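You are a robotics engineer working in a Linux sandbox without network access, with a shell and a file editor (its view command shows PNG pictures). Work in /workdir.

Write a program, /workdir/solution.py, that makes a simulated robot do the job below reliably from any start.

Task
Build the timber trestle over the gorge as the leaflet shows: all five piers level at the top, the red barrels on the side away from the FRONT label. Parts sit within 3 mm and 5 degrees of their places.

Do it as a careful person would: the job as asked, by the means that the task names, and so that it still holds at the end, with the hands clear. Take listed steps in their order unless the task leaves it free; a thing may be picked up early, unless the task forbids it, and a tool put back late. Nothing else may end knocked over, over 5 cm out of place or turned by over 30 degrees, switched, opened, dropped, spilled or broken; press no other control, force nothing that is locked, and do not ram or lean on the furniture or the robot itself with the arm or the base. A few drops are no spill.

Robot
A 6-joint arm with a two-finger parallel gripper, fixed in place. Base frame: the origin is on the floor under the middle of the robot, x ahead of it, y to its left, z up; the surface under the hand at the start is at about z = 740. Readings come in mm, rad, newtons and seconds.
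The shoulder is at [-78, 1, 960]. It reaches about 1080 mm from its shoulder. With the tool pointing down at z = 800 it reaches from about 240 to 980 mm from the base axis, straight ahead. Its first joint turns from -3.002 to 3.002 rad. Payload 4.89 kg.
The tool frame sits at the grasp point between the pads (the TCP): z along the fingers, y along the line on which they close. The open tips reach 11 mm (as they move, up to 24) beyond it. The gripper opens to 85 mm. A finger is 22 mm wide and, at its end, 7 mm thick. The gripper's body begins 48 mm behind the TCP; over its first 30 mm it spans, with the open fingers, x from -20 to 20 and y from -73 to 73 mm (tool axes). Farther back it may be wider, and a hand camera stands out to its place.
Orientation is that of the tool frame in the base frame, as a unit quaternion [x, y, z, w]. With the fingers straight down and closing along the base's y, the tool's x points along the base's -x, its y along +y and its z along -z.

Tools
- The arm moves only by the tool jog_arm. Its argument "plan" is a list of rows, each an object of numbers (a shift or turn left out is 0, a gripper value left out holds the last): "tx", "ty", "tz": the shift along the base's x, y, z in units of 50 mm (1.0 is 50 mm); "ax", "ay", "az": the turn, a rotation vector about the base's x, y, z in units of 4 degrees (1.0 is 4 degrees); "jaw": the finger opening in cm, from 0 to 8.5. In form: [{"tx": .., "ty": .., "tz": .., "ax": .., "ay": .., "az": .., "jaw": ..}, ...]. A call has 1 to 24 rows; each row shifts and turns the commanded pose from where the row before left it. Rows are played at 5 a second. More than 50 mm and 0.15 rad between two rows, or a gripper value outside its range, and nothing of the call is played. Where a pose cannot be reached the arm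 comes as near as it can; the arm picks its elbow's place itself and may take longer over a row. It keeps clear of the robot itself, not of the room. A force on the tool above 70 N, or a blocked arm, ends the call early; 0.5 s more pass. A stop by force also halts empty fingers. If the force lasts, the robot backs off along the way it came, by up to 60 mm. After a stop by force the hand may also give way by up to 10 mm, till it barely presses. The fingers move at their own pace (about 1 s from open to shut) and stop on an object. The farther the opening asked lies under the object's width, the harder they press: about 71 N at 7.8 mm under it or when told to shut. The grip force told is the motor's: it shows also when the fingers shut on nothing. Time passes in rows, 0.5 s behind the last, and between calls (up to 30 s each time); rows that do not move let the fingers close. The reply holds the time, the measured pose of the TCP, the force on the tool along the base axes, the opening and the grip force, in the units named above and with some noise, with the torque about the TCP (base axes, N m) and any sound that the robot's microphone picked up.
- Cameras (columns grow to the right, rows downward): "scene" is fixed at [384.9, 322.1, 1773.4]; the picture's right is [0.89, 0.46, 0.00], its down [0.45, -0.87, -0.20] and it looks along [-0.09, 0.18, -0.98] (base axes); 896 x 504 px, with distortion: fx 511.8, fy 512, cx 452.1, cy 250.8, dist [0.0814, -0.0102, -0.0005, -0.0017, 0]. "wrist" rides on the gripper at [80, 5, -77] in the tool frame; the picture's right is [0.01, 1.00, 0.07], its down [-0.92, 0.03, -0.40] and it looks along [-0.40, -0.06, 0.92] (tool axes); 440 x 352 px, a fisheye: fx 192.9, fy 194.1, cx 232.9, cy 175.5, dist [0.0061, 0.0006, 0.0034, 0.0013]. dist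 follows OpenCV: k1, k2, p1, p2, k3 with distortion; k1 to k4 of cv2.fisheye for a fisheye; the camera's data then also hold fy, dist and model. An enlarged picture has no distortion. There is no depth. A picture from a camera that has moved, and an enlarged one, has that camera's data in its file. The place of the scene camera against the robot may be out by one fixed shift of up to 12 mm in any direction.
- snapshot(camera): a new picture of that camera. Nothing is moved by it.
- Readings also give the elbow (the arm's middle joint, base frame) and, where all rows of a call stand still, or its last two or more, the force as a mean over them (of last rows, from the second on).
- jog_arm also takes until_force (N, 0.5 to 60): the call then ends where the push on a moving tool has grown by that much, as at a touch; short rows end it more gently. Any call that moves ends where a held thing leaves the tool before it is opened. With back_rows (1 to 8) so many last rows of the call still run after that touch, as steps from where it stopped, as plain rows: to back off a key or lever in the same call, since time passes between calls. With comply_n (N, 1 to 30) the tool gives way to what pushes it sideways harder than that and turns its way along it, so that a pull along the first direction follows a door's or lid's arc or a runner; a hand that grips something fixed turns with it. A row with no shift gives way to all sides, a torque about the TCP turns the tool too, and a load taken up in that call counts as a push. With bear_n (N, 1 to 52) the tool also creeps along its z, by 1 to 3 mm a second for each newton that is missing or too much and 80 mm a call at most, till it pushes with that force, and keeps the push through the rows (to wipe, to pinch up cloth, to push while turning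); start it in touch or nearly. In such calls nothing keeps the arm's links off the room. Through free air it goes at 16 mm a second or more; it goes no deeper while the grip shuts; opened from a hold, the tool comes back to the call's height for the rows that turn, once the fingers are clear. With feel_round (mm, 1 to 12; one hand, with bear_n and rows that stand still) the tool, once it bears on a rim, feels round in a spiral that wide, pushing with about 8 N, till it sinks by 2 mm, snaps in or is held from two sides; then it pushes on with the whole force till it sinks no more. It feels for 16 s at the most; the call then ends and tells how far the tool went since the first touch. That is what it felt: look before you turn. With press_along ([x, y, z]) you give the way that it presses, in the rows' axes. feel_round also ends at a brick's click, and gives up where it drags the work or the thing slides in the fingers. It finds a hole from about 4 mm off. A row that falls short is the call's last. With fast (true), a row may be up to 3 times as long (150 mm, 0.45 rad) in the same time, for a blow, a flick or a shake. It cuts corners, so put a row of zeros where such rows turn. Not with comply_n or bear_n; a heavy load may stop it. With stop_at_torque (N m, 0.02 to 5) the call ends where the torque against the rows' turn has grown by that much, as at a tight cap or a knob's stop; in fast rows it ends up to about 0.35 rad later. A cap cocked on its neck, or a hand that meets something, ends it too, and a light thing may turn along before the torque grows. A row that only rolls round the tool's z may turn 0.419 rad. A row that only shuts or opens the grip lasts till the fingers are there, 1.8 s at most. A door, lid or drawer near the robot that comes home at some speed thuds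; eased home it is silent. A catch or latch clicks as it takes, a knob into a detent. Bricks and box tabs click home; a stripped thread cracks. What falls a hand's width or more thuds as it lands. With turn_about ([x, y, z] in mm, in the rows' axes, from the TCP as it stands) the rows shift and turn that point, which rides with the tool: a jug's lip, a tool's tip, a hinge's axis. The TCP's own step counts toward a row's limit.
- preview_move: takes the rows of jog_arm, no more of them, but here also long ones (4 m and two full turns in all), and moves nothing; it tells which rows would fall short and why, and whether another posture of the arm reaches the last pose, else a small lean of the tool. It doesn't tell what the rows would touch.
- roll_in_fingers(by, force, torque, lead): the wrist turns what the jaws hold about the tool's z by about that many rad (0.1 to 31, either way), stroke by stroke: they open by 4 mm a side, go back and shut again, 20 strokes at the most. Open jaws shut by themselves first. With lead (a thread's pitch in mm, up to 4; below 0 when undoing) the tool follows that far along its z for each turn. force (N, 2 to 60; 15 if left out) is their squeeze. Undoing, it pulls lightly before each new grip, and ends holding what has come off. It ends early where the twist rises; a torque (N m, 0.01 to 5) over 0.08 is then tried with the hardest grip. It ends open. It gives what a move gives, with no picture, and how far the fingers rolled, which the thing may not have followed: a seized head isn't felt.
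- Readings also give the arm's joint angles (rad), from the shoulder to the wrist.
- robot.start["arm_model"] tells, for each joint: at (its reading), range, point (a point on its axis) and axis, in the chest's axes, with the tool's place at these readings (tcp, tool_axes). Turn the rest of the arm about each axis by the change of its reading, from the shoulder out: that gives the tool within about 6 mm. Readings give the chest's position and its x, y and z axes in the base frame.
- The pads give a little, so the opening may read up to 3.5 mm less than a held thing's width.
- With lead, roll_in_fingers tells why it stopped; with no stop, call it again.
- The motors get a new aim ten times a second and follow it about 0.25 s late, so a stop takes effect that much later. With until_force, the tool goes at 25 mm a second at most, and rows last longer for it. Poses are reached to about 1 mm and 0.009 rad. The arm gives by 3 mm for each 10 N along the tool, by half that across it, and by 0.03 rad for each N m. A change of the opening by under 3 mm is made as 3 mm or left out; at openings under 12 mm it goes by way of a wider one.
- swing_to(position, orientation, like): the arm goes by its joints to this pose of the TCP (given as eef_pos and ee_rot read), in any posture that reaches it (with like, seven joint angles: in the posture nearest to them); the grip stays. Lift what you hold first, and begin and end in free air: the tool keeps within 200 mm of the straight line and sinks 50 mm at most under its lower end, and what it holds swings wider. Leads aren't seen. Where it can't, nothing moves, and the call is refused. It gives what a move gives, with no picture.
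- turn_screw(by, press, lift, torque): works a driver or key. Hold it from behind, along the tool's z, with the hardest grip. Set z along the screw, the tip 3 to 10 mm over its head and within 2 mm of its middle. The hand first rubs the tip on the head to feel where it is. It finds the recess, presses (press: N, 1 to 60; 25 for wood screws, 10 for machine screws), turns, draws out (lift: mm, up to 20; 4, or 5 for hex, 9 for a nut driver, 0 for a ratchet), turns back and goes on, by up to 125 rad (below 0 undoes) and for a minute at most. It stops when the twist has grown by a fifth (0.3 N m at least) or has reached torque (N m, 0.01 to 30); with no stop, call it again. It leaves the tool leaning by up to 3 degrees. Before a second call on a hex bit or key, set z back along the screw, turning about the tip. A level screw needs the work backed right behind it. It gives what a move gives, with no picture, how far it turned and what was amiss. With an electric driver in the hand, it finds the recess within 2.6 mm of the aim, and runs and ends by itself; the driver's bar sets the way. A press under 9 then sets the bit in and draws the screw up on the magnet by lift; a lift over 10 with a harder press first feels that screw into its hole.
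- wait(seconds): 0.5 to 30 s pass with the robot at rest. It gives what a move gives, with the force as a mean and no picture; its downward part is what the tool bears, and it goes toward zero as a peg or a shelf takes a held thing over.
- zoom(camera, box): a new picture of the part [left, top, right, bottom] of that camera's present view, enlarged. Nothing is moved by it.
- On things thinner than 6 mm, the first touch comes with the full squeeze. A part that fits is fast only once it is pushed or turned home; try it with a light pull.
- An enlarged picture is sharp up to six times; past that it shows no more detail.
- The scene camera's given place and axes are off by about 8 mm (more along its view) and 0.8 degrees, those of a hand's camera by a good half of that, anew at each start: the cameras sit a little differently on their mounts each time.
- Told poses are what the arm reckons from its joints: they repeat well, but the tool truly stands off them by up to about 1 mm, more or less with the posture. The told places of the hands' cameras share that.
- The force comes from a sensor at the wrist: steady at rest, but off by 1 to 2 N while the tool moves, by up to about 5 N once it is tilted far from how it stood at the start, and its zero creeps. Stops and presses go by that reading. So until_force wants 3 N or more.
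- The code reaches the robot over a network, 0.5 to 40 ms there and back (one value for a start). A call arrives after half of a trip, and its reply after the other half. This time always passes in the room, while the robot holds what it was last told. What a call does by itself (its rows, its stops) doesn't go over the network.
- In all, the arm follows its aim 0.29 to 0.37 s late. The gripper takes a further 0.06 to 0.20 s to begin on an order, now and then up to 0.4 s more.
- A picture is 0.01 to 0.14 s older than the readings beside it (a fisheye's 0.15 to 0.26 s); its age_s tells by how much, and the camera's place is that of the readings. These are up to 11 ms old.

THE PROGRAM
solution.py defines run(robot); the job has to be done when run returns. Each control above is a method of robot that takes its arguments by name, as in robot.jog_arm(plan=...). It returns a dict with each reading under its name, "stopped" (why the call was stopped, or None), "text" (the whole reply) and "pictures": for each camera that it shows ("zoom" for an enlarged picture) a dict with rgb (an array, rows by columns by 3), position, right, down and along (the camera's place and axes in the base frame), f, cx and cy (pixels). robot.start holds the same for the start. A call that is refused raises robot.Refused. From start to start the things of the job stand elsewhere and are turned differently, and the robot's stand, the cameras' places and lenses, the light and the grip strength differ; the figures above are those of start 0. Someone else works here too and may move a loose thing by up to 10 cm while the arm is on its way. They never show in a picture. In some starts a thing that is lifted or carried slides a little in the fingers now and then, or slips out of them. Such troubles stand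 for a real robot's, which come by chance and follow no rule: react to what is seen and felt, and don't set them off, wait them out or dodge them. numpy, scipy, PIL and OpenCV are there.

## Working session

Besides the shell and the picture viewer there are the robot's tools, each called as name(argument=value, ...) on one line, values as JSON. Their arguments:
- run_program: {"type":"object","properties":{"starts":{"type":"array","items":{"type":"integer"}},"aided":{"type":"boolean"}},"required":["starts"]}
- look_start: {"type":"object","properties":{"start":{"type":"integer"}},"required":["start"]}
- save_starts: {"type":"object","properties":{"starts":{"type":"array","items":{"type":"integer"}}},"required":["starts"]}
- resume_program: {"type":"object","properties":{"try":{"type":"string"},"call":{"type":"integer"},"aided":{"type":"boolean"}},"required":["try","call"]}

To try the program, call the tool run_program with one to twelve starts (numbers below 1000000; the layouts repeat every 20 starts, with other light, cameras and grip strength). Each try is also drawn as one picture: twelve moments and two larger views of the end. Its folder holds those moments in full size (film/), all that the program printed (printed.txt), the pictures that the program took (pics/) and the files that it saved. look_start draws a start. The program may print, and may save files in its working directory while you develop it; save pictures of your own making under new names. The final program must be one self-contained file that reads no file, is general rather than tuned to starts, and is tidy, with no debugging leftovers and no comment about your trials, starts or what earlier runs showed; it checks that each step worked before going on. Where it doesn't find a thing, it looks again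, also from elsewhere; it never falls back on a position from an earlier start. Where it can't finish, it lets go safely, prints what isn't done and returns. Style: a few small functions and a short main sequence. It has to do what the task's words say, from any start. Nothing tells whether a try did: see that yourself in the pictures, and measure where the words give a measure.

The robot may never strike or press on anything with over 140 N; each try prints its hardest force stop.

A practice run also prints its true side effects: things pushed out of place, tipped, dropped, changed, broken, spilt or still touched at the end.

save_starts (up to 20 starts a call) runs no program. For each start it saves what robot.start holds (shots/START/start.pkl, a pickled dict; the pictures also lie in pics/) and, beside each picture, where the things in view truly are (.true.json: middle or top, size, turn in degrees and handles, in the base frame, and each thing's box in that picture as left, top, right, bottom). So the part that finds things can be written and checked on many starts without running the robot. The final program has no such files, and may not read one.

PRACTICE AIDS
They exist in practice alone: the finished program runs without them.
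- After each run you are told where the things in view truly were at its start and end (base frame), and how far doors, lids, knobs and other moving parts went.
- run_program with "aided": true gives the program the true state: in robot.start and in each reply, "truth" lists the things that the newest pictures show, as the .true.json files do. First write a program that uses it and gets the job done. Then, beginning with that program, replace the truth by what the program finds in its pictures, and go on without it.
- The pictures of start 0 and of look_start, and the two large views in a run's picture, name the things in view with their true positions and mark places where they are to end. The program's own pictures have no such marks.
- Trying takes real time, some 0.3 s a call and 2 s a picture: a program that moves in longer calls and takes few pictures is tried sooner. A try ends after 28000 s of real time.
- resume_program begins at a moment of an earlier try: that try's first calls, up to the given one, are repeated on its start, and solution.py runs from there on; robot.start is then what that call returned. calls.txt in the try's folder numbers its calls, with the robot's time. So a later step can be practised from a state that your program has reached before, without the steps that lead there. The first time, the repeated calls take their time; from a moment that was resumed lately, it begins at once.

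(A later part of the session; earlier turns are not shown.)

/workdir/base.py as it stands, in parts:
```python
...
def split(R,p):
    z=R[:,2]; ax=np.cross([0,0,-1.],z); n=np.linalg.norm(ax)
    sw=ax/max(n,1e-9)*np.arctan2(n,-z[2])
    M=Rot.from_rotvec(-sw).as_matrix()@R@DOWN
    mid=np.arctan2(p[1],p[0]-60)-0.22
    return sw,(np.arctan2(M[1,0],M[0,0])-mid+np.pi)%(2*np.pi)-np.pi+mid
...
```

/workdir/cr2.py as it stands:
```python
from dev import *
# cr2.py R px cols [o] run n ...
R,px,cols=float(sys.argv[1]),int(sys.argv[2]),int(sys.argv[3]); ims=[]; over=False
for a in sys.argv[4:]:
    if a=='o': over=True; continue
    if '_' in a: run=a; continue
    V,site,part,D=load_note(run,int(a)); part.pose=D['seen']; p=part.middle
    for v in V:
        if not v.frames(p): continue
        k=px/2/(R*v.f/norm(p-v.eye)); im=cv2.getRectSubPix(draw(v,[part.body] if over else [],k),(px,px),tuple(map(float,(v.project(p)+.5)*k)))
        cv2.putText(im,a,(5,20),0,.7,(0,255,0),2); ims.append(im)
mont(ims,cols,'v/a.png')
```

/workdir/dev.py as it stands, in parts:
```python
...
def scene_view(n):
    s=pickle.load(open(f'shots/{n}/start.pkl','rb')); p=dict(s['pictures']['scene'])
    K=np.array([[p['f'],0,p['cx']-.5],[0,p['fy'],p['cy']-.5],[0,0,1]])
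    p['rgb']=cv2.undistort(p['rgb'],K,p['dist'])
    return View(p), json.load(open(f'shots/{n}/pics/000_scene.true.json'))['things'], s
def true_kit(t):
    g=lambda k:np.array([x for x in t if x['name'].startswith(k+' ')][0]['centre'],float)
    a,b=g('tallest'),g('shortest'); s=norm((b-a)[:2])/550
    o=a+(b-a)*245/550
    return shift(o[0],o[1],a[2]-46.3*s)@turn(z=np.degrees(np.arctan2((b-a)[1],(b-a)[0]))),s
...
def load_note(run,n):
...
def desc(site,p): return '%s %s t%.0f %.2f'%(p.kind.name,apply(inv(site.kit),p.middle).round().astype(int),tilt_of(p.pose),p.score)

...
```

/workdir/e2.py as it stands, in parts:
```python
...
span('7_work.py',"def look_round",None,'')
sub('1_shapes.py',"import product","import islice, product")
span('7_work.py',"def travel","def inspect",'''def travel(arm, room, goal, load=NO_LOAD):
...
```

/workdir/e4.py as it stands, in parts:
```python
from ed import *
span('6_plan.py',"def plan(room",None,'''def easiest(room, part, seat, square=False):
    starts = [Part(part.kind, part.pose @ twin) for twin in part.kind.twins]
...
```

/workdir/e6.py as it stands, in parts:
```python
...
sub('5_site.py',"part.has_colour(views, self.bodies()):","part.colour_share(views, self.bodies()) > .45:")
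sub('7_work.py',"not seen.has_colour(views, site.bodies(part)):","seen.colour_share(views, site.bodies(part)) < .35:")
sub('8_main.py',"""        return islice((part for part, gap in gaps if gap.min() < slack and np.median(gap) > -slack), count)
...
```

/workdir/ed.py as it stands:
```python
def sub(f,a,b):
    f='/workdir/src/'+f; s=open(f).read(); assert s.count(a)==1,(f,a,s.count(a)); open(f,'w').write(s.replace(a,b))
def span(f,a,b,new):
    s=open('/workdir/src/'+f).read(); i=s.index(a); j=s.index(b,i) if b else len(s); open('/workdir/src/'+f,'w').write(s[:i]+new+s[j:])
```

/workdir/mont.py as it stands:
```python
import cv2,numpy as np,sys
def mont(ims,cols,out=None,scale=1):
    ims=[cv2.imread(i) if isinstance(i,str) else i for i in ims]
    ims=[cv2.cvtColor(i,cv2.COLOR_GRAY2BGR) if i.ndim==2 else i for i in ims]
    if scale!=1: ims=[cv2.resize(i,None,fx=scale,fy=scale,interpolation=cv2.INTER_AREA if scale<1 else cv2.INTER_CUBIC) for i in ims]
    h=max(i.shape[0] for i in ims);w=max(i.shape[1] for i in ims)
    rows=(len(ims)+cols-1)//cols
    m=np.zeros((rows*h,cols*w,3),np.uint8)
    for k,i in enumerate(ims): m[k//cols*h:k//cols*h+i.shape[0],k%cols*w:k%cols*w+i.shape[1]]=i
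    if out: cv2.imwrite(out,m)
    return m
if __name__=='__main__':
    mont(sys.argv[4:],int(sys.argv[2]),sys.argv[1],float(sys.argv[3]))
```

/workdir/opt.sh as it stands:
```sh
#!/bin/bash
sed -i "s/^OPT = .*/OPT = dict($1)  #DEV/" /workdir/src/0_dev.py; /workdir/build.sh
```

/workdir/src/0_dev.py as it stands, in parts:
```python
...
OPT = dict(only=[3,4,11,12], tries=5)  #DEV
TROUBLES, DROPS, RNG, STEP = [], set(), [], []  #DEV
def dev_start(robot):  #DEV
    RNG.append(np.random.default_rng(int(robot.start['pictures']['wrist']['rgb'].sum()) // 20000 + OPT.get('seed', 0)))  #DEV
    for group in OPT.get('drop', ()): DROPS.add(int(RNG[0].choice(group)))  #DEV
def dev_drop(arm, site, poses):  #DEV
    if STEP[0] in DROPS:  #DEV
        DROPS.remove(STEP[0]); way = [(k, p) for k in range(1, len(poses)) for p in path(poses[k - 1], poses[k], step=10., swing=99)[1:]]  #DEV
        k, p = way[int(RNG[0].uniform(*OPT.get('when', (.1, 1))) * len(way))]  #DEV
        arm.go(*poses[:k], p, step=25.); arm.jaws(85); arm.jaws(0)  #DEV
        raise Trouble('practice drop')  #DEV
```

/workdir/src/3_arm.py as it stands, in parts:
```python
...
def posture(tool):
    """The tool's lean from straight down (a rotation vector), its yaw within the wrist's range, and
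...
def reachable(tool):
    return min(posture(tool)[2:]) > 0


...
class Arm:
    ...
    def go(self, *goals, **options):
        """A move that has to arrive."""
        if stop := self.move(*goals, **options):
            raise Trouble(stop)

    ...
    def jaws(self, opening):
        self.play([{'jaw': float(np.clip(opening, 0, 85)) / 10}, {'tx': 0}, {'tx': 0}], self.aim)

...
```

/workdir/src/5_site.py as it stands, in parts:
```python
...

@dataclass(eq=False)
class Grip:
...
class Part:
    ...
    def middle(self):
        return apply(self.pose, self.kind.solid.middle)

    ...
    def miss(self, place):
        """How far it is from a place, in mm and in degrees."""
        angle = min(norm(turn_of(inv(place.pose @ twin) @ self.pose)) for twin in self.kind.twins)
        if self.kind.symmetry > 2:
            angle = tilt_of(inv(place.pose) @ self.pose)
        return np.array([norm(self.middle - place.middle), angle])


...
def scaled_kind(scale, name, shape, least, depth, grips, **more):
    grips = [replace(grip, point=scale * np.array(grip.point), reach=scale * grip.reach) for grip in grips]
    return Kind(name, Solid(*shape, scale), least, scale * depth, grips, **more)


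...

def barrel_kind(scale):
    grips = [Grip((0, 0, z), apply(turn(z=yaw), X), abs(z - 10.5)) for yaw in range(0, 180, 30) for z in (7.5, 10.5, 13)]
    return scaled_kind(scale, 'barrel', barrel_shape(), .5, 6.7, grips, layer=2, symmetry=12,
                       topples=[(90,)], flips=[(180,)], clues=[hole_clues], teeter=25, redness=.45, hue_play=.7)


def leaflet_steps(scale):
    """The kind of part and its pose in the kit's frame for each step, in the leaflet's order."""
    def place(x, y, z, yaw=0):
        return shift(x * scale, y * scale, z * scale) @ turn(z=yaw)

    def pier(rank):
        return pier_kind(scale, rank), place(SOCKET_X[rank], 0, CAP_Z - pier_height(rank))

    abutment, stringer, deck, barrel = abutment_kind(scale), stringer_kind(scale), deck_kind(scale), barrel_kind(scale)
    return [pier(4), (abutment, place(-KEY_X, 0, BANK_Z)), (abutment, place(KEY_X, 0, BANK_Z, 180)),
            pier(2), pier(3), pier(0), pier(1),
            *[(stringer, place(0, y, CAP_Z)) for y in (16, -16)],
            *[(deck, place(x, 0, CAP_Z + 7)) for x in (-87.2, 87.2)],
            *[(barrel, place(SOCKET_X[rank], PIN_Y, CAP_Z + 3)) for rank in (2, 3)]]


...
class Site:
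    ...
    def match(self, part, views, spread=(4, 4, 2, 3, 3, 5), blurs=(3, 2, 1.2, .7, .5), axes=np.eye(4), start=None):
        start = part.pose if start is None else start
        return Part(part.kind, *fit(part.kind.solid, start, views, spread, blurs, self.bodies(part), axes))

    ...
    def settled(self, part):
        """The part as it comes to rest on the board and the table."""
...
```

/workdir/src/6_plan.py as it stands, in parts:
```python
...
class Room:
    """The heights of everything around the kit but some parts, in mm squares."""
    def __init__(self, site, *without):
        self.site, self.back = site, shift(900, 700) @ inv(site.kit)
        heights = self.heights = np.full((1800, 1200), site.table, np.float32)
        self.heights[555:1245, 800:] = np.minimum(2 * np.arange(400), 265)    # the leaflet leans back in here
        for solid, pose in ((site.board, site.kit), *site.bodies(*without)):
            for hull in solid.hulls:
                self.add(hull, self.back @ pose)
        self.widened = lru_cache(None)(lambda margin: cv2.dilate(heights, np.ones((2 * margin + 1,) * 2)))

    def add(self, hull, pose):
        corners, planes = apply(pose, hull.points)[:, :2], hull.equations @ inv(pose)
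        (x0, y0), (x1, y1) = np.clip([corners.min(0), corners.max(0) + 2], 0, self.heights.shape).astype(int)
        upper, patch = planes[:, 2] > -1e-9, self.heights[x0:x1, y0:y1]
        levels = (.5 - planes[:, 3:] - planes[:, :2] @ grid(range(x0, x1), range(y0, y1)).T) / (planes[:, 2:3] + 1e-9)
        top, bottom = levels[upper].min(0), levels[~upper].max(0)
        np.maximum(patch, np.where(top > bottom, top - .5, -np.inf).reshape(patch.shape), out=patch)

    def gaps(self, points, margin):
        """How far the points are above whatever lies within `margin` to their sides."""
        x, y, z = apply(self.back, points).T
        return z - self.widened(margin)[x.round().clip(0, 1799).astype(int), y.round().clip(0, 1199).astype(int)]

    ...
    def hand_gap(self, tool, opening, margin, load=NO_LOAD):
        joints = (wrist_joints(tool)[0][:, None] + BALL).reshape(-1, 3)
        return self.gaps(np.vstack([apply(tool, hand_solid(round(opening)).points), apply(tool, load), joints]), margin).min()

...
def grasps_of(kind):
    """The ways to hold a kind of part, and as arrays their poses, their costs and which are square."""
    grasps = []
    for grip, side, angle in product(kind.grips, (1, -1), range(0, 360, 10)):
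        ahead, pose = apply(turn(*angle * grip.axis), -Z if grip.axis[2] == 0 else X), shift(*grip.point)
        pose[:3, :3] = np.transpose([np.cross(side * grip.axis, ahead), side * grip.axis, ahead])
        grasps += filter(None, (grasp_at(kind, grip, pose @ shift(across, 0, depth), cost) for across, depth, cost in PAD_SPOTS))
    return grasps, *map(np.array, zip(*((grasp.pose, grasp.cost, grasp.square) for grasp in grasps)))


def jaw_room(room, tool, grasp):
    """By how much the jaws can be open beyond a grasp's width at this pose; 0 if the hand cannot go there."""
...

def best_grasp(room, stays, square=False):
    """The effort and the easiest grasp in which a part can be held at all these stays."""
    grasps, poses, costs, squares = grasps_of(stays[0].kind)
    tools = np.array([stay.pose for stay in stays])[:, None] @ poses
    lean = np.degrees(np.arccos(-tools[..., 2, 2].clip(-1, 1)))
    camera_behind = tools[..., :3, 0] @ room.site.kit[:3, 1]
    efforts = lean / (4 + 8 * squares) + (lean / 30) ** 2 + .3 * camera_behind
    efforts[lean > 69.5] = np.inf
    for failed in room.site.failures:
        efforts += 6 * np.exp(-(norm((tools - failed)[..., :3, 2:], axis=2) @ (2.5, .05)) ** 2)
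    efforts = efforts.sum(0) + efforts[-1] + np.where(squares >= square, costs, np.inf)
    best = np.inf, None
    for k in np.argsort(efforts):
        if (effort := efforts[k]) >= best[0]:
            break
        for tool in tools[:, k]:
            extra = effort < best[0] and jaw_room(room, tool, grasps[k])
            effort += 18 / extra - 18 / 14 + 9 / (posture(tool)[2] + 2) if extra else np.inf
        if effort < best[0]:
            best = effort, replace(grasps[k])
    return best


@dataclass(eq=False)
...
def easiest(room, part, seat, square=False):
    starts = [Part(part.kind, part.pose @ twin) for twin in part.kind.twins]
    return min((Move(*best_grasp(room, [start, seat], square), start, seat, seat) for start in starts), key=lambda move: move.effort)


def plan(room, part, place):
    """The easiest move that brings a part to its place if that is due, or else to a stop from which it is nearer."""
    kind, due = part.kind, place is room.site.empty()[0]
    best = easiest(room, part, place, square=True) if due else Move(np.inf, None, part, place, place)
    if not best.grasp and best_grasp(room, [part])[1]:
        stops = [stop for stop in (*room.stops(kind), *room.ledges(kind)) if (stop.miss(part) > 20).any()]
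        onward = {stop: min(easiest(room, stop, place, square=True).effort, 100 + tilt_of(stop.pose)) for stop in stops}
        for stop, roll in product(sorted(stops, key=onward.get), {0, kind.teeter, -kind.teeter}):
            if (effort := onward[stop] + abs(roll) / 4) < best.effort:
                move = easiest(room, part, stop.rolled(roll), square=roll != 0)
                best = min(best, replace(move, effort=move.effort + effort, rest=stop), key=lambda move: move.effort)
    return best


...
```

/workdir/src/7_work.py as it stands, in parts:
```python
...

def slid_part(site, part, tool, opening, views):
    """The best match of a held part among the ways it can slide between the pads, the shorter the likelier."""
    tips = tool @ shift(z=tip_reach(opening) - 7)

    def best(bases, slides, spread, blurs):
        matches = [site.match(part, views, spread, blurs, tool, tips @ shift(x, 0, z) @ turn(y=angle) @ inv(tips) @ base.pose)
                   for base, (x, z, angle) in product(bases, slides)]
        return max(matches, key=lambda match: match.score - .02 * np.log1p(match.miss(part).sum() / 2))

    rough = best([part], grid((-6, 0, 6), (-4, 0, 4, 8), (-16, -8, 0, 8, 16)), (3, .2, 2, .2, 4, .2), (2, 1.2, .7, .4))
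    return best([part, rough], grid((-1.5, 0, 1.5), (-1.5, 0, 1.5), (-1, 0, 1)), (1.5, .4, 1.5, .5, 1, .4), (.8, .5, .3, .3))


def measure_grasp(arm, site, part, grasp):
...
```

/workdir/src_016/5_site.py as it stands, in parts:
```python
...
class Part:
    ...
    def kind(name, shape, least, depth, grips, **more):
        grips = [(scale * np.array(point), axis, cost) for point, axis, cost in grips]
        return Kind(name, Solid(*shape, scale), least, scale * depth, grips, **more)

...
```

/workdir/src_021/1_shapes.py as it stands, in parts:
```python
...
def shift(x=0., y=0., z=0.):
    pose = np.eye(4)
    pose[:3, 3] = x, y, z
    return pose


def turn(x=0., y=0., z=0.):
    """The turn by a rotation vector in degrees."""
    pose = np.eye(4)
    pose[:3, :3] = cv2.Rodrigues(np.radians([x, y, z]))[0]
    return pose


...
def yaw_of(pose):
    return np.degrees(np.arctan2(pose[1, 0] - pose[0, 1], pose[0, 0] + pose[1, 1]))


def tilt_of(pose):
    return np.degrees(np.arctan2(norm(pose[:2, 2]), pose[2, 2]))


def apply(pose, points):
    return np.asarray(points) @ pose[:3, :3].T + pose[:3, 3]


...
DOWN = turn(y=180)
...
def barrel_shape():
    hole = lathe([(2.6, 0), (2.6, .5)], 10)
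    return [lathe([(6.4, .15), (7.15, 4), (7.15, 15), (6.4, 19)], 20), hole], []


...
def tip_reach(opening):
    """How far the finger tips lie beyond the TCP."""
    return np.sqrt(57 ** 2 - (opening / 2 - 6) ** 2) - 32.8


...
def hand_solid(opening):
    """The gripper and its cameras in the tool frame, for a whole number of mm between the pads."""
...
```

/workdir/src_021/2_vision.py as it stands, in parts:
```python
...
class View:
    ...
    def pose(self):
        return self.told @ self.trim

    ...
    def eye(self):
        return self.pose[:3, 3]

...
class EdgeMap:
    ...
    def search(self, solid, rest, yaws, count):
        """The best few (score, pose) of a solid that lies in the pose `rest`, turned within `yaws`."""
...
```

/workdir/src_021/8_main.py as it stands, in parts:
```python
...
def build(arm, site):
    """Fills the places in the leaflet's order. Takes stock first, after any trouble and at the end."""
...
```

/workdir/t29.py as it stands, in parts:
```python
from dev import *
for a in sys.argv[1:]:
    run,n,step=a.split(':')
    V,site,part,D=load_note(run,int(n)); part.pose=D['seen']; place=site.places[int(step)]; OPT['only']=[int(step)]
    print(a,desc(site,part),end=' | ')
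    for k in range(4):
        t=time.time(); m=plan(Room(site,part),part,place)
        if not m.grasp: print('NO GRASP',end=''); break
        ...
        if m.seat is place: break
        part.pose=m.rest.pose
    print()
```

```bash
cd /workdir && export OMP_NUM_THREADS=1 OPENBLAS_NUM_THREADS=1; sed -n 5,34p runs/028_start2/printed.txt | tr -s ' ' | cut -c1-120; python3 cr2.py 22 250 5 o 028_start2 7 8 9 10 11 12
```

```text
 call 31 t 278
 t180 0.71 +4.0/4 t0 0.70 -4.0/4 [2] sides -> 180
 plan: width 13.7 cost 4.0 at [ 0. -6. 4.] lean 60 -> 10, to place [272. 115.]
 [3] inspect n2 score 0.80 moved [1.8 0. ]
 width 13.7 of 13.7, force 55
 [4] held n1 1s score 0.55 slid [ 0.6 -1.3 -0.9] [-0.1 0.3 -0.1]
 hover: off [0.2 0.2] down: off [-0.2 -0.3 1. ] [0.2 0.2 0.1] [-1.8, -1.6, 7.3] 
 [5] inspect n2 score 0.84 moved [2. 3.5]
 miss [275.9 91.9]
Next: the barrel
 call 66 t 373
 t90 0.72 +2.9/3 t88 0.71 -2.0/2 [6] sides -> 90
 plan: width 13.7 cost 6.5 at [ 5. -0. 5.] lean 51 -> 40, to place [0. 0.]
 [7] inspect n2 score 0.72 moved [0.5 0.5]
 width 13.7 of 13.7, force 56
 [8] held n1 1s score 0.47 slid [ 0.7 -0.3 -1.3] [-0. 1.9 0. ]
 [9] gorge n1 score 0.65 off [0.4 0.7 0.1] -0.01
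 hover: off [0.1 0.1] down: off [0.5 0.6 6.6] [ 0.1 0.1 -0.1] [-0.9, 2.1, -0.9] 6: the force on
 [10] held n1 1s score 0.60 slid [-10. 0. 9.8] [-0. 4.4 0. ]
 [11] gorge n1 score 0.66 off [ 0.6 0.6 -0.1] 0.00
 hover: off [0.3 0.2] down: off [ 0.1 -0.4 0.1] [ 0.5 0.2 -0.2] [-0.1, 2.1, 4.9] 
 [12] inspect n2 score 0.12 moved [4.3 0.6]
Trouble: it is not where it was
 [13] survey 
 gorge in survey 0.57 [0.2 0. ]
 [14] close [ 75. 45. 127.]
missing [] [('barrel', [56.0, 124.0, 1.0], 0, 0.79)]
Next: the barrel
 call 167 t 466
 t0 0.71 -3.0/3 t180 0.75 +3.0/3 [15] sides -> 180
```

View /workdir/v/a.png

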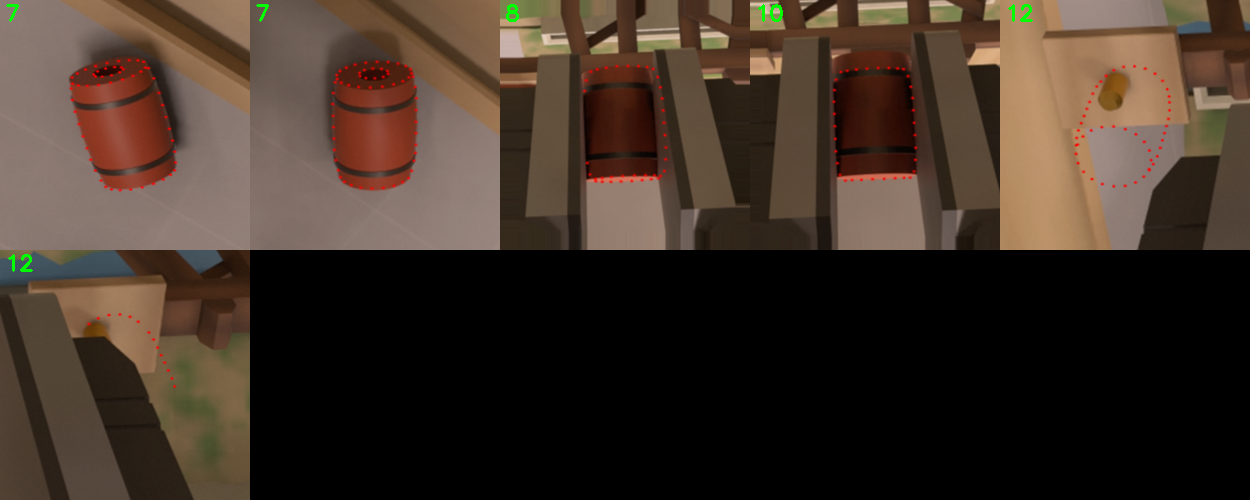

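```bash
cd /workdir && cat > t26.py <<'E'
import re,glob,collections,numpy as np
B=[]
for f in sorted(glob.glob('runs/01[1-9]*/printed.txt')+glob.glob('runs/02*/printed.txt')):
    w=None; out=[]
    for l in open(f):
        if m:=re.search(r'width ([\d.]+) of ([\d.]+), force (\d+)',l): w=float(m[2])
        if m:=re.search(r'\[(\d+)\] held n\d+ .*score ([\d.]+) slid \[(.*?)\] \[(.*?)\]',l):
            d,a=np.array(m[3].split(),float),np.array(m[4].split(),float)
            if 13<w<14.4: B.append((*d,*a))
            if abs(d).max()>2.2 or abs(a).max()>3: out.append('n%s w%.0f x%.1f z%.1f a%.0f'%(m[1],w,d[0],d[2],a[1]))
    if out: print(f.split('/')[1],'; '.join(out[:7]))
print(np.percentile(B,[5,25,50,75,95],axis=0).round(1))
E
python3 t26.py; export OMP_NUM_THREADS=1; python3 cr2.py 13 400 3 o 028_start2 7 8
```

```text
014_start0 n5 w8 x-0.5 z5.3 a-0
014_start28 n45 w10 x-7.2 z-1.3 a2; n47 w10 x2.0 z-6.9 a4; n49 w10 x0.4 z-5.3 a4; n51 w10 x-2.4 z-4.8 a4
014_start32 n44 w9 x-0.1 z-3.8 a-0
014_start37 n43 w10 x-0.0 z-2.3 a0
016_start22 n64 w10 x-9.1 z-4.4 a-3
018_start5 n8 w56 x0.4 z5.8 a1
018_start7 n28 w11 x-0.3 z10.4 a-2
022_start40 n8 w55 x0.0 z2.8 a1; n30 w8 x-0.3 z4.2 a-0; n61 w54 x0.4 z0.3 a4
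022_start43 n43 w10 x0.9 z-2.3 a-0
022_start45 n18 w8 x0.9 z5.2 a1; n28 w8 x-1.3 z4.2 a-1; n75 w14 x-0.9 z2.7 a-1
025_start1 n11 w71 x-5.6 z0.3 a-0
025_start9 n11 w7 x0.9 z6.6 a1
028_start2 n10 w14 x-10.0 z9.8 a4
[[-0.4 -0.7 -1.2 -0.1 -0.3  0. ]
 [-0.1 -0.3 -0.6  0.  -0.1  0. ]
 [ 0.1 -0.1 -0.2  0.   0.   0. ]
 [ 0.3 -0.   0.1 -0.   0.3 -0. ]
 [ 0.8  0.2  0.7  0.1  1.   0. ]]
```

View /workdir/v/a.png

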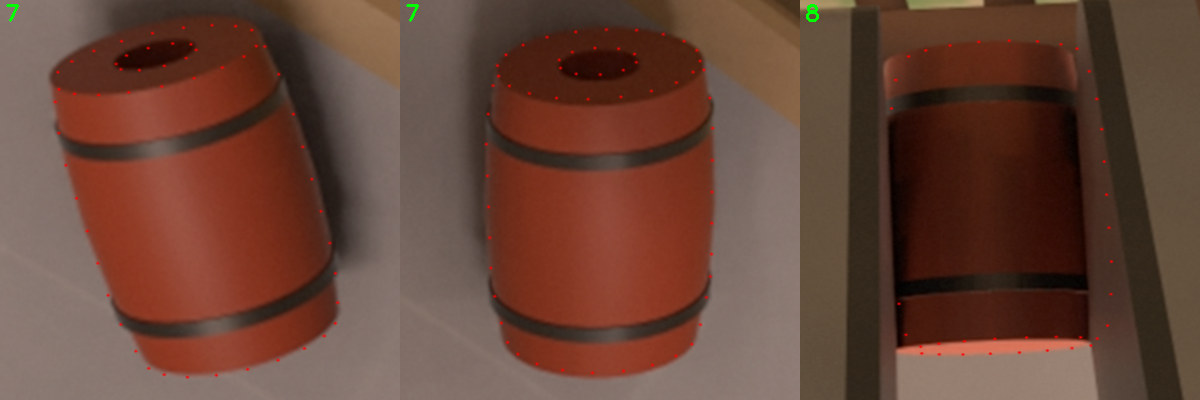

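```bash
cd /workdir && export OMP_NUM_THREADS=1 OPENBLAS_NUM_THREADS=1; grep -c 'def likelihood' src/7_work.py; python3 - <<'E'
from ed import *
span('7_work.py','def slid_part','    rough = best([part]','''def slid_part(site, part, tool, opening, views):
    """The best match of a held part among the ways it can slide between the pads; short and downward ones are likelier."""
    tips = tool @ shift(z=tip_reach(opening) - 7)

    def likelihood(match):
        sideways = norm((match.pose @ inv(part.pose) @ tips - tips)[:2, 3])
        return match.score - .02 * np.log1p(match.miss(part).sum() / 2) - .012 * max(sideways - 2, 0)

    def best(bases, slides, spread, blurs):
        return max((site.match(part, views, spread, blurs, tool, tips @ shift(x, 0, z) @ turn(y=angle) @ inv(tips) @ base.pose)
                    for base, (x, z, angle) in product(bases, slides)), key=likelihood)

''')
sub('6_plan.py','''    efforts = efforts.sum(0) + efforts[-1] + np.where(squares >= square, costs, np.inf)
''','''    camera_low = np.maximum(-tools[-1, :, 2, 0] - .2, 0)
    efforts = efforts.sum(0) + efforts[-1] + 25 * camera_low + np.where(squares >= square, costs, np.inf)
''')
E
python3 t29.py 025_start2:28:12 028_start2:7:12 025_start1:13:4 025_start9:5:3 021_start8:16:7; grep -B1 -h 'Trouble: stopped.*held thing' runs/01[1-9]*/printed.txt runs/02[0-4]*/printed.txt | grep -o '!! at.*\]\|row [0-9]*' | tr -s '\n ' ' '; python3 - <<'E'
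from dev import *
for n in range(20):
    try: v,t,s=scene_view(n); K,sc=true_kit(t)
    except Exception: continue
    for u in t:
        if 'leaflet' in u['name']: print(apply(inv(K),u['centre']).round().astype(int),u['size'],round(u['yaw']-yaw_of(K)),u['tilt'],end='; ')
E
```

```text
0
025_start2:28:12 barrel [ -66 -122   10] t180 0.00 | w14 c4 [ 0 -6  4] 60->10  [ 157 -190    7] t90 fall [ 2. -2. -3.] 43s | w14 c4 [ 0 -6  4] 60->30 PLACE 1s | 
028_start2:7:12 barrel [ 157 -191    7] t90 0.00 | w14 c6 [5 0 5] 51->40 PLACE 2s | 
025_start1:13:4 tall pier [-193 -194    8] t86 0.00 | w24 c13 [-14  46  69] 46->40 PLACE 1s | 
025_start9:5:3 medium pier [-32 -52  35] t64 0.00 | w22 c13 [16 44 57] 54->10 PLACE 1s | 
021_start8:16:7 stringer [  9 -56  22] t75 0.00 | w12 c2 [-81   1   6] 16->69  [  0 -48  70] t0 fall [ 0. -2. -1.] 16s | w10 c0 [-81   0   3] 0->0 PLACE 0s | 
!! at [ -83. -126. 135.] row 10 !! at [-259. -117. 53.] row 5 !! at [-187. -136. 104.] row 14 [ 89 223 124] [420.0, 193.0, 265.0] -6 0; [-124  222  124] [420.0, 193.0, 265.0] -1 0; 
```

```bash
cd /workdir && export OMP_NUM_THREADS=1 OPENBLAS_NUM_THREADS=1; cat > t27.py <<'E'
from dev import *
V,site,part,D=load_note('028_start2',7); part.pose=D['seen']
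place=site.places[12]; G=grasps_of(part.kind)[0]
def ok(p,g): t=p@g.pose; return tilt_of(t@DOWN)<69.5 and jaw_room(room,t,g)
key=lambda g:(180-round(tilt_of(g.pose)),'camup' if g.pose[2,0]>0 else 'camlow')
G=[g for g in G if 110<tilt_of(g.pose)<155]
room=Room(site,part)
A=[g for g in G if any(ok(part.pose@t,g) for t in part.kind.twins[:])]
print(Counter(map(key,A))); print(Counter(key(g) for g in A if ok(place.pose,g)))
site.built={p:replace(p) for p in site.places[:12]}; site.loose=[part]; room=Room(site,part)
print(Counter(key(g) for g in A if ok(place.pose,g)))
m=plan(room,part,place); print(key(m.grasp),m.effort)
for g in A:
    if key(g)==(50,'camup') and g.cost<6.6: t=place.pose@g.pose; print((inv(site.kit)@t)[:3,2].round(1),ok(place.pose,g),round(room.hand_gap(t,14,1)),np.round(posture(t)[2:]),end=';')
E
python3 t27.py
```

```text
Counter({(50, 'camup'): 36, (60, 'camup'): 36, (60, 'camlow'): 36, (50, 'camlow'): 36, (40, 'camlow'): 36, (70, 'camlow'): 21, (70, 'camup'): 21})
Counter({(40, 'camlow'): 2})
Counter()
(50, 'camup') 20.82359473349773
[ 0.   0.8 -0.6] 0 -18 [ 16. 286.];[-0.  -0.8 -0.6] 0 -83 [153. -66.];[ 0.   0.8 -0.6] 0 -15 [ 16. 285.];[-0.  -0.8 -0.6] 0 -81 [153. -66.];[-0.4  0.7 -0.6] 0 -23 [ 56. 292.];[ 0.4 -0.7 -0.6] 0 -59 [133.  -6.];[-0.4  0.7 -0.6] 0 -20 [ 56. 292.];[ 0.4 -0.7 -0.6] 0 -57 [133.  -6.];[-0.7  0.4 -0.6] 0 -23 [101. 178.];[ 0.7 -0.4 -0.6] 0 -6 [102. 100.];[-0.7  0.4 -0.6] 0 -20 [101. 178.];[ 0.7 -0.4 -0.6] 0 -3 [102. 100.];[-0.8  0.  -0.6] 0 -16 [132.  55.];[ 0.8 -0.  -0.6] 0 -16 [ 57. 213.];[-0.8  0.  -0.6] 0 -14 [132.  54.];[ 0.8 -0.  -0.6] 0 -14 [ 57. 213.];[-0.7 -0.4 -0.6] 0 -6 [152. -34.];[ 0.7  0.4 -0.6] 0 -23 [ 18. 296.];[-0.7 -0.4 -0.6] 0 -3 [152. -34.];[ 0.7  0.4 -0.6] 0 -20 [ 18. 296.];[-0.4 -0.7 -0.6] 0 -59 [168. -75.];[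 0.4  0.7 -0.6] 0 -23 [-11. 292.];[-0.4 -0.7 -0.6] 0 -56 [168. -76.];[ 0.4  0.7 -0.6] 0 -20 [-11. 290.];
```

```bash
cd /workdir && export OMP_NUM_THREADS=1 OPENBLAS_NUM_THREADS=1; cat > t27.py <<'E'
from dev import *
V,site,part,D=load_note('028_start2',7); part.pose=D['seen']
place=site.places[12]; G=grasps_of(part.kind)[0]
site.built={p:replace(p) for p in site.places[:12]}; site.loose=[part]; room=Room(site,part)
m=plan(room,part,place); print(desc(site,m.seat),desc(site,m.rest),apply(m.grasp.pose,(0,0,tip_reach(14))).round(1),tilt_of(m.seat.pose@m.grasp.pose@DOWN))
for g in G:
    t=place.pose@g.pose; z=(inv(site.kit)@t)[:3,2]
    if abs(z[1])<.05 and .6<z[0]<.9 and z[2]<0 and g.pose[2,0]>0:
        P=hand_solid(14).points; gp=room.gaps(apply(t,P),1)
        print(round(tilt_of(t@DOWN)),apply(g.pose,(0,0,tip_reach(14)))[[0,2]].round(1),'%.0f'%gp.min(),P[gp.argmin()].round(),jaw_room(room,t,g),max(tilt_of(part.pose@w@g.pose@DOWN)<69 and jaw_room(room,part.pose@w@g.pose,g) for w in part.kind.twins),end='; ')
E
python3 t27.py | tr -s ' '
```

```text
barrel [ 108 -162 11] t25 0.00 barrel [ 111 -159 9] t0 0.00 [ 0. -3.6 1.9] 24.999999436981675
60 [5.6 3.9] -21 [-72. 20. -82.] 0 False; 60 [3. 5.4] -20 [-72. 20. -82.] 0 False; 60 [ 6.4 13.3] -12 [-72. 20. -82.] 0 False; 60 [-2.1 -1.4] -27 [-72. 20. -82.] 0 10; 50 [5. 3.] -15 [-8. 21. 18.] 0 False; 50 [2.7 4.9] -13 [-8. 22. 18.] 0 False; 50 [ 7.4 12.1] -6 [-8. 21. 18.] 0 False; 50 [-3.6 -0.9] -19 [-8. 22. 18.] 0 10; 40 [4.2 2.2] -14 [-8. 22. 18.] 0 False; 40 [2.2 4.5] -12 [-8. 22. 18.] 0 False; 40 [ 8.1 10.7] -6 [-8. 21. 18.] 0 False; 40 [-4.9 -0.2] -17 [-8. 22. 18.] 0 False; 60 [5.6 6.8] -19 [-72. 20. -82.] 0 False; 60 [3. 8.3] -17 [-72. 20. -82.] 0 False; 60 [ 6.4 16.2] -9 [-72. 20. -82.] 0 False; 60 [-2.1 1.5] -24 [-72.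 20. -82.] 0 10; 50 [5. 5.9] -12 [-8. 21. 18.] 0 False; 50 [2.7 7.8] -11 [-8. 22. 18.] 0 False; 50 [ 7.4 15. ] -3 [-8. 21. 18.] 0 False; 50 [-3.6 1.9] -16 [-8. 22. 18.] 0 10; 40 [4.2 5.1] -12 [-8. 22. 18.] 0 False; 40 [2.2 7.4] -9 [-8. 22. 18.] 0 False; 40 [ 8.1 13.6] -3 [-8. 21. 18.] 0 False; 40 [-4.9 2.7] -14 [-8. 22. 18.] 0 False; 60 [5.6 9.2] -16 [-72. 20. -82.] 0 False; 60 [ 3. 10.7] -15 [-72. 20. -82.] 0 False; 60 [ 6.4 18.6] -7 [-72. 20. -82.] 0 False; 60 [-2.1 3.9] -22 [-72. 20. -82.] 0 10; 50 [5. 8.3] -10 [-8. 21. 18.] 0 False; 50 [ 2.7 10.2] -8 [-8. 22. 18.] 0 False; 50 [ 7.4 17.4] -1 [-8. 21. 18.] 0 False; 50 [-3.6 4.3] -14 [-8. 22. 18.] 0 10; 40 [4.2 7.5] -9 [-8. 22. 18.] 0 False; 40 [2.2 9.8] -7 [-8. 22. 18.] 0 False; 40 [ 8.1 16. ] -1 [-8. 21. 18.] 0 False; 40 [-4.9 5.1] -12 [-8. 22. 18.] 0 False; 
```

```bash
cd /workdir && export OMP_NUM_THREADS=1 OPENBLAS_NUM_THREADS=1; sed -i 's/teeter=25/teeter=20/' src/5_site.py; python3 - <<'E'
from ed import *
sub('0_dev.py',"TROUBLES, DROPS, RNG, STEP = [], set(), [], []","TROUBLES, DROPS, RNG, STEP = [], [], [], []")
sub('0_dev.py',"DROPS.add(","DROPS.append(")
sub('0_dev.py',"    if STEP[0] in DROPS:","    if STEP[0] in DROPS and norm((poses[-1][:3, 3] - site.places[STEP[0]].middle)[:2] @ site.kit[:2, 1]) < 70 and poses[-1][2, 3] > site.places[STEP[0]].middle[2] + 25:")
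E
sed -i 's/^    print(a,desc/    if step=="12": site.built={p:replace(p) for p in site.places[:12]}; site.loose=[part]\n    print(a,desc/' t29.py; python3 t29.py 025_start2:28:12 025_start9:28:12; ./opt.sh "tries=12, drop=[(12,),(12,)]"; python3 res.py 022_start45 72 <<'E'
arm.go(shift(z=20) @ arm.aim, shift(40, -150, 0) @ arm.aim); arm.jaws(85); site.left_at = arm.aim[:3, 3]
build(arm, site)
E
```

```text
025_start2:28:12 barrel [ -66 -122   10] t180 0.00 | w14 c4 [ 0 -3  9] 60->13  [ 111 -159    7] t90 fall [-0. -2. -2.] 64s | w14 c4 [ 0 -2 19] 9->9  [ 111 -159    7] t90 fall [0. 0. 0.] 77s | w14 c4 [ 0 -5  3] 51->20  [ 111 -159    9] t0 fall [-0. -3. -1.] 50s | w14 c0 [0 0 4] 0->0 PLACE 0s | 
025_start9:28:12 barrel [ -53 -122    9] t180 0.00 | w13 c7 [ 0 -6  1] 60->13  [ 234 -162    7] t90 fall [-0. -2. -2.] 61s | w13 c6 [0 4 4] 41->30  [ 234 -162    9] t0 fall [ 0.  3. -1.] 54s | w13 c0 [0 0 3] 0->0 PLACE 0s | 
1632 solution.py
1632 solution.py
```

resume_program(try="022_start45", call=648)

```text
start 45: the program ran to its end; ended at 1337 s after 674 calls; force stops 0; side effects: trestle barrel1 was dropped, not set down; picture: runs/029_start45/film.png
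truly, at the start (base frame, mm): shortest timber pier middle [668.0, 482.0, 777.0], turned 172.0 degrees; medium timber pier middle [87.0, 573.0, 791.0], turned -8.0 degrees; tallest timber pier middle [143.0, 558.0, 800.0], turned 172.0 degrees; tall timber pier middle [612.0, 496.0, 797.0], turned -8.0 degrees; short timber pier middle [28.0, 575.0, 783.0], turned 172.0 degrees; stone abutment middle [-16.0, 412.0, 779.0], turned -43.0 degrees; long stringer middle [596.0, 269.0, 752.0], turned -7.0 degrees; track deck middle [82.0, 471.0, 762.0], turned 172.0 degrees; red water barrel middle [36.0, 423.0, 765.0], turned -32.0 degrees; stone abutment middle [768.0, 374.0, 770.0], turned 178.0 degrees; long stringer middle [352.0, 379.0, 761.0], turned -7.0 degrees; track deck middle [627.0, 377.0, 762.0], turned 171.0 degrees; red water barrel middle [670.0, 322.0, 765.0], turned 117.0 degrees
truly, at the end (base frame, mm): shortest timber pier middle [270.0, 540.0, 833.0], turned 172.0 degrees; medium timber pier middle [324.0, 539.0, 824.0], turned -8.0 degrees; tallest timber pier middle [377.0, 525.0, 810.0], turned 171.0 degrees; tall timber pier middle [432.0, 523.0, 818.0], turned -8.0 degrees; short timber pier middle [484.0, 509.0, 827.0], turned -8.0 degrees; stone abutment middle [538.0, 501.0, 842.0], turned -9.0 degrees; long stringer middle [376.0, 509.0, 856.0], turned -8.0 degrees; track deck middle [461.0, 513.0, 863.0], turned 171.0 degrees; red water barrel middle [329.0, 577.0, 862.0], turned -27.0 degrees; stone abutment middle [216.0, 548.0, 842.0], turned 172.0 degrees; long stringer middle [380.0, 540.0, 856.0], turned -8.0 degrees; track deck middle [293.0, 537.0, 863.0], turned 172.0 degrees; red water barrel middle [439.0, 444.0, 762.0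], turned 129.0 degrees
                                                                                                                                                                                                                                                                                                                                                                                                                                                                                                                                                                                                                                                                                                                                                                                                                                                                                                                                                                                                                                                                                                                                                                                                                                                                                                                                                                                                                                                                                                                                                                                                                                                                                                                                                                                                                                                                                                                                                                                                                                                             BUILT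 12 ['barrel: the hand cannot get at it @68', 'barrel: the hand cannot get at it @136', 'barrel: the hand cannot get at it @182', 'barrel: the hand cannot get at it @250', 'barrel: the hand cannot get at it @296', 'barrel: the hand cannot get at it @342', 'barrel: the hand cannot get at it @388', 'barrel: the hand cannot get at it @434', 'barrel: the hand cannot get at it @480', 'barrel: the hand cannot get at it @526', 'barrel: the hand cannot get at it @572', 'barrel: the hand cannot get at it @640'] t 487
```

```bash
cd /workdir && export OMP_NUM_THREADS=1 OPENBLAS_NUM_THREADS=1; head -10 runs/029_start45/printed.txt | tr -s ' ' | cut -c1-110; cat > t27.py <<'E'
from dev import *
V,site,part,D=load_note('029_start45',4); part.pose=D['seen']
room=Room(site,part); print(desc(site,part),(inv(site.kit)@part.pose)[:3,2].round(2), best_grasp(room,[part])[0])
C=Counter()
for g in grasps_of(part.kind)[0]:
    t=part.pose@g.pose
    if tilt_of(t@DOWN)<69.5:
        P=hand_solid(20).points; gp=room.gaps(apply(t,P),1)
        if gp.min()>-4: C[round(tilt_of(t@DOWN),-1),tuple((inv(site.kit)@t)[:2,0].round().tolist()),round(gp.min()),tuple(P[gp.argmin()].round(-1).tolist()),jaw_room(room,t,g),bool(reachable(t))]+=1
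print(C.most_common(14))
E
python3 t27.py
```

```text
 [1] survey 
 gorge in survey 0.61 [0.4 0.1]
 [2] close [ 88. -99. 156.]
missing [] [('barrel', [73.0, -71.0, 7.0], 92, 0.61)]
Next: the barrel
 call 55 t 33
 t90 0.68 +0.0/0 t88 0.69 -1.0/1 [3] sides -> 90
 [4] inspect n2 score 0.72 moved [0.9 0.2]
Trouble: the hand cannot get at it
 [5] survey 
barrel [ 73 -71   8] t90 0.00 [ 0.78  0.63 -0.  ] inf
[((np.float64(20.0), (-1.0, -1.0), -3, (-10.0, 20.0, 20.0), 0, True), 2), ((np.float64(20.0), (-1.0, -1.0), -3, (10.0, -20.0, 20.0), 0, True), 1), ((np.float64(60.0), (1.0, 0.0), -4, (-10.0, -20.0, 20.0), 0, True), 1), ((np.float64(20.0), (1.0, 1.0), -3, (-10.0, 20.0, 20.0), 0, False), 1)]
```

```bash
cd /workdir && export OMP_NUM_THREADS=1 OPENBLAS_NUM_THREADS=1; python3 - <<'E'
from ed import *
sub('5_site.py',"for z in (7.5, 10.5, 13)]\n","""for z in (7.5, 10.5, 13)]
    grips += [Grip((0, 0, 9.5), apply(turn(z=yaw) @ turn(y=slant), X), 8, square=False)
              for yaw in range(0, 360, 60) for slant in (22, 68, 90)]
""")
span('6_plan.py','    best = np.inf, None\n','@dataclass','''    best = np.inf, None
    for k in np.argsort(efforts):
        if (effort := efforts[k]) >= best[0]:
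            break
        for tool in tools[:, k]:
            effort += effort < best[0] and tightness(room, tool, grasps[k])
        if effort < best[0]:
            best = effort, replace(grasps[k])
    return best


''')
sub('6_plan.py','def best_grasp(','''def tightness(room, tool, grasp):
    """The effort for the lack of room around the fingers and of the wrist's range at this pose."""
    key = tool.round(2).tobytes(), round(grasp.width)
    if key not in room.tried:
        extra = jaw_room(room, tool, grasp)
        room.tried[key] = 18 / extra - 18 / 14 + 9 / (posture(tool)[2] + 2) if extra else np.inf
    return room.tried[key]


def best_grasp(''')
sub('6_plan.py',"self.site, self.back = site, shift(900, 700) @ inv(site.kit)","self.site, self.back, self.tried = site, shift(900, 700) @ inv(site.kit), {}")
sub('6_plan.py','def plan(','''def effort_left(room, stop, place):
    """How hard it is to get on from a stop: least to the place itself, more if only into the air above it."""
    direct, aloft = (easiest(room, stop, Part(place.kind, shift(z=z) @ place.pose), square=True).effort for z in (0, 100))
    return min(direct, 100 + aloft, 200 + tilt_of(stop.pose))


def plan(''')
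sub('6_plan.py',"min(easiest(room, stop, place, square=True).effort, 100 + tilt_of(stop.pose)) for","effort_left(room, stop, place) for")
E
python3 t29.py 025_start2:28:12 029_start45:4:12 > o1.txt & python3 t29.py 025_start1:10:4 021_start8:16:7 025_start9:28:12; wait; cat o1.txt
```

```text
025_start1:10:4 tall pier [  87 -125   16] t90 0.00 | w34 c14 [  2 -25  25] 6->4  [-193 -195    8] t86 fall [0. 0. 0.] 3s | w24 c13 [-14  46  69] 46->40 PLACE 0s | 
021_start8:16:7 stringer [  9 -56  22] t75 0.00 | w12 c2 [-81   1   6] 16->69  [  0 -48  70] t0 fall [ 0. -2. -1.] 9s | w10 c0 [-81   0   3] 0->0 PLACE 0s | 
025_start9:28:12 barrel [ -53 -122    9] t180 0.00 | w13 c7 [ 0 -6  1] 60->13  [ 234 -162    7] t90 fall [-0. -2. -2.] 9s | w13 c6 [0 4 4] 41->30  [ 234 -162    9] t0 fall [ 0.  3. -1.] 6s | w13 c0 [0 0 3] 0->0 PLACE 0s | 
025_start2:28:12 barrel [ -66 -122   10] t180 0.00 | w14 c4 [ 0 -3  9] 60->13  [ 111 -159    7] t90 fall [ 2.  0. -2.] 10s | w14 c4 [0 6 4] 60->10  [ 111 -159    9] t0 fall [-0. -3. -1.] 6s | w14 c0 [0 0 4] 0->0 PLACE 0s | 
029_start45:4:12 barrel [ 73 -71   8] t90 0.00 | NO GRASP
```

```bash
cd /workdir && export OMP_NUM_THREADS=1 OPENBLAS_NUM_THREADS=1; cat > t27.py <<'E'
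from dev import *
V,site,part,D=load_note('029_start45',4); part.pose=D['seen']
room=Room(site,part); C=[]
for w in part.kind.twins[:2]:
  for g in grasps_of(part.kind)[0]:
    t=part.pose@w@g.pose
    if tilt_of(t@DOWN)<69.5 and not g.square:
        P=hand_solid(round(g.width)+6).points; gp=room.gaps(apply(t,P),1)
        C.append((round(float(gp.min()),1),round(tilt_of(t@DOWN)),round(g.width),(inv(site.kit)@t)[:2,0].round(1).tolist(),P[gp.argmin()].round().tolist(),jaw_room(room,t,g),bool(reachable(t))))
print(len(C),*sorted(C)[::-1][:8],sep='\n'); print(sum(c[5]>0 for c in C))
E
python3 t27.py
```

```text
3408
(-0.2, 6, 21, [0.4, -0.9], [11.0, 20.0, 24.0], 0, True)
(-1.4, 28, 23, [0.3, -0.8], [11.0, 22.0, 24.0], 0, True)
(-1.4, 28, 23, [-0.3, 0.8], [-11.0, -22.0, 24.0], 0, True)
(-2.2, 11, 21, [0.5, -0.8], [11.0, 20.0, 24.0], 0, True)
(-2.7, 53, 22, [-0.2, 0.5], [-11.0, -21.0, 24.0], 0, True)
(-3.3, 15, 21, [0.4, -0.9], [11.0, 20.0, 24.0], 0, True)
(-3.3, 15, 21, [-0.4, 0.9], [-11.0, -20.0, 24.0], 0, True)
(-4.1, 63, 21, [-0.2, 0.4], [-72.0, -20.0, -82.0], 0, True)
0
```

```bash
cd /workdir && export OMP_NUM_THREADS=1 OPENBLAS_NUM_THREADS=1; python3 - <<'E'
from ed import *
span('5_site.py','def barrel_kind','def leaflet_steps','''def barrel_kind(scale):
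    grips = [Grip((0, 0, z), apply(turn(z=yaw), X), abs(z - 10.5)) for yaw in (0, -20, 20) for z in (7.5, 10.5, 13)]
    grips += [Grip((0, y, 9.5), apply(turn(y=slant), X), 8 + y, square=False) for y in (0, 2) for slant in (22, 68, 90, -68, -22)]
    return scaled_kind(scale, 'barrel', barrel_shape(), .5, 6.7, grips, layer=2, symmetry=18,
                       topples=[(90,)], flips=[(180,)], clues=[hole_clues], teeter=20, redness=.45, hue_play=.7)


''')
sub('1_shapes.py',"(6.4, 19)], 20)","(6.4, 19)], 18)")
E
sed -i 's/^    print(a,desc/    if step=="12": part.pose=site.settled(part).pose\n    print(a,desc/' t29.py
python3 t29.py 025_start2:28:12 029_start45:4:12 025_start9:28:12 025_start6:30:12 022_start45:72:12 022_start45:80:12 028_start2:15:12
```

```text
025_start2:28:12 barrel [ -66 -122    9] t180 0.00 | w14 c4 [ 0 -6  4] 60->10  [ 111 -159    7] t90 fall [ 2.  0. -2.] 8s | w14 c4 [0 6 4] 60->10  [ 111 -159    9] t0 fall [-0. -3. -1.] 6s | w14 c0 [0 0 4] 0->0 PLACE 0s | 
029_start45:4:12 barrel [ 73 -71   7] t90 0.00 | NO GRASP
025_start9:28:12 barrel [ -53 -122    9] t180 0.00 | w13 c4 [ 0 -6  4] 60->10  [ 234 -162    7] t90 fall [ 0. -2. -2.] 7s | w13 c4 [ 0 -5  2] 50->20  [ 234 -162    9] t0 fall [-0. -3. -1.] 6s | w13 c0 [0 0 3] 0->0 PLACE 0s | 
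025_start6:30:12 barrel [-172 -142    9] t180 0.00 | w14 c4 [ 0 -6  4] 60->10  [-207 -186    7] t90 fall [ 2. -2. -2.] 8s | w14 c4 [ 0 -6  4] 60->10  [-207 -186    9] t0 fall [ 0. -3. -1.] 7s | w14 c0 [0 0 4] 0->0 PLACE 0s | 
022_start45:72:12 barrel [ 280 -188    9] t0 0.00 | w14 c0 [0 0 4] 0->0 PLACE 0s | 
022_start45:80:12 barrel [17 67  7] t90 0.00 | NO GRASP
028_start2:15:12 barrel [ 57 124   0] t180 0.00 | NO GRASP
```

```bash
cd /workdir && export OMP_NUM_THREADS=1 OPENBLAS_NUM_THREADS=1; sed -i "s/part.pose=D\['seen'\]/part.pose=site.settled(Part(part.kind,D['seen'])).pose/; s/twins\[:2\]/twins/; s/\[::-1\]\[:8\]/[::-1][:24:2]/" t27.py; python3 t27.py
```

```text
18982
(1.8, 24, 23, [0.3, -0.9], [11.0, -22.0, 24.0], 6, True)
(-0.2, 68, 21, [0.2, 0.3], [8.0, -28.0, 18.0], 0, True)
(-0.3, 69, 22, [0.2, 0.3], [8.0, -28.0, 18.0], 0, True)
(-0.6, 18, 22, [0.3, -0.9], [-14.0, -45.0, -16.0], 0, True)
(-0.9, 53, 22, [-0.2, 0.6], [-11.0, 21.0, 24.0], 0, True)
(-1.2, 29, 23, [0.3, -0.8], [11.0, -22.0, 24.0], 0, True)
(-1.7, 62, 22, [-0.1, 0.4], [-72.0, 20.0, -82.0], 0, True)
(-2.0, 37, 22, [-0.2, 0.8], [-11.0, 21.0, 24.0], 0, True)
(-2.3, 41, 23, [0.4, -0.8], [11.0, 22.0, 24.0], 0, True)
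(-2.4, 25, 22, [-0.3, 0.8], [-11.0, -21.0, 24.0], 0, True)
(-2.5, 68, 24, [0.2, 0.3], [9.0, -22.0, 23.0], 0, True)
(-2.8, 53, 22, [-0.2, 0.6], [-11.0, 21.0, 24.0], 0, True)
1
```

```bash
cd /workdir && export OMP_NUM_THREADS=1 OPENBLAS_NUM_THREADS=1; cat > t27.py <<'E'
from dev import *
V,site,part,D=load_note('029_start45',4); part.pose=site.settled(Part(part.kind,D['seen'])).pose
room=Room(site,part); C=[]; print([round((part.pose@w)[2,0],2) for w in part.kind.twins[:9]])
w=min(part.kind.twins,key=lambda w:-(part.pose@w)[2,1])
for g in grasps_of(part.kind)[0]:
    t=part.pose@w@g.pose
    if tilt_of(t@DOWN)<25 and (inv(site.kit)@t)[1,0]<-.85:
        P=hand_solid(round(g.width)+6).points; gp=room.gaps(apply(t,P),1)
        C.append((round(float(gp.min()),1),round(tilt_of(t@DOWN)),round(g.width),g.cost,P[gp.argmin()].round().tolist(),apply(inv(site.kit)@t,P[gp.argmin()]).round().tolist()))
print(len(C),*sorted(C)[::-1][:7],sep='\n')
E
python3 t27.py
```

```text
[np.float64(0.0), np.float64(0.34), np.float64(0.64), np.float64(0.87), np.float64(0.99), np.float64(0.98), np.float64(0.87), np.float64(0.64), np.float64(0.34)]
24
(-11.5, 24, 22, np.int64(14), [-12.0, -45.0, -15.0], [130.0, -56.0, 43.0])
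(-12.1, 22, 23, np.int64(14), [-6.0, -46.0, -15.0], [131.0, -56.0, 43.0])
(-13.4, 24, 23, np.int64(12), [-12.0, -46.0, -15.0], [130.0, -56.0, 41.0])
(-13.5, 22, 23, np.int64(12), [-6.0, -46.0, -15.0], [130.0, -56.0, 41.0])
(-32.6, 24, 22, np.int64(14), [0.0, -29.0, 18.0], [100.0, -55.0, 14.0])
(-33.7, 24, 23, np.float64(11.5), [-9.0, -22.0, 24.0], [90.0, -56.0, 7.0])
(-34.5, 24, 23, np.int64(12), [0.0, -30.0, 18.0], [100.0, -55.0, 12.0])
```

```bash
cd /workdir && export OMP_NUM_THREADS=1 OPENBLAS_NUM_THREADS=1; python3 - <<'E'
from ed import *
sub('6_plan.py',"-Z if grip.axis[2] == 0 else X), shift","np.eye(3)[abs(grip.axis).argmin()]), shift")
sub('5_site.py',"for y in (0, 2) for slant in (22, 68, 90, -68, -22)]","for y in (0, 2) for slant in np.arange(1, 8) * 22.5]")
E
python3 t29.py 029_start45:4:12 022_start45:80:12 028_start2:15:12 025_start9:28:12;  ./opt.sh "tries=9, drop=[(12,),(12,)]"; python3 res.py 029_start45 4 <<'E'
arm.go(shift(z=20) @ arm.aim, shift(40, -150, 0) @ arm.aim); arm.jaws(85); site.left_at = arm.aim[:3, 3]
build(arm, site)
E
```

```text
029_start45:4:12 barrel [ 73 -71   7] t90 0.00 | w22 c12 [-6 -4  4] 10->10  [ 212 -191    7] t90 fall [0. 0. 0.] 11s | w14 c4 [0 6 4] 60->10  [ 212 -191    9] t0 fall [-0. -3. -1.] 6s | w14 c0 [0 0 4] 0->0 PLACE 0s | 
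022_start45:80:12 barrel [17 67  7] t90 0.00 | NO GRASP
028_start2:15:12 barrel [ 57 124   0] t180 0.00 | NO GRASP
025_start9:28:12 barrel [ -53 -122    9] t180 0.00 | w13 c4 [ 0 -6  4] 60->10  [ 234 -162    7] t90 fall [ 0. -2. -2.] 8s | w13 c4 [ 0 -5  2] 50->20  [ 234 -162    9] t0 fall [-0. -3. -1.] 6s | w13 c0 [0 0 3] 0->0 PLACE 0s | 
1647 solution.py
1647 solution.py
```

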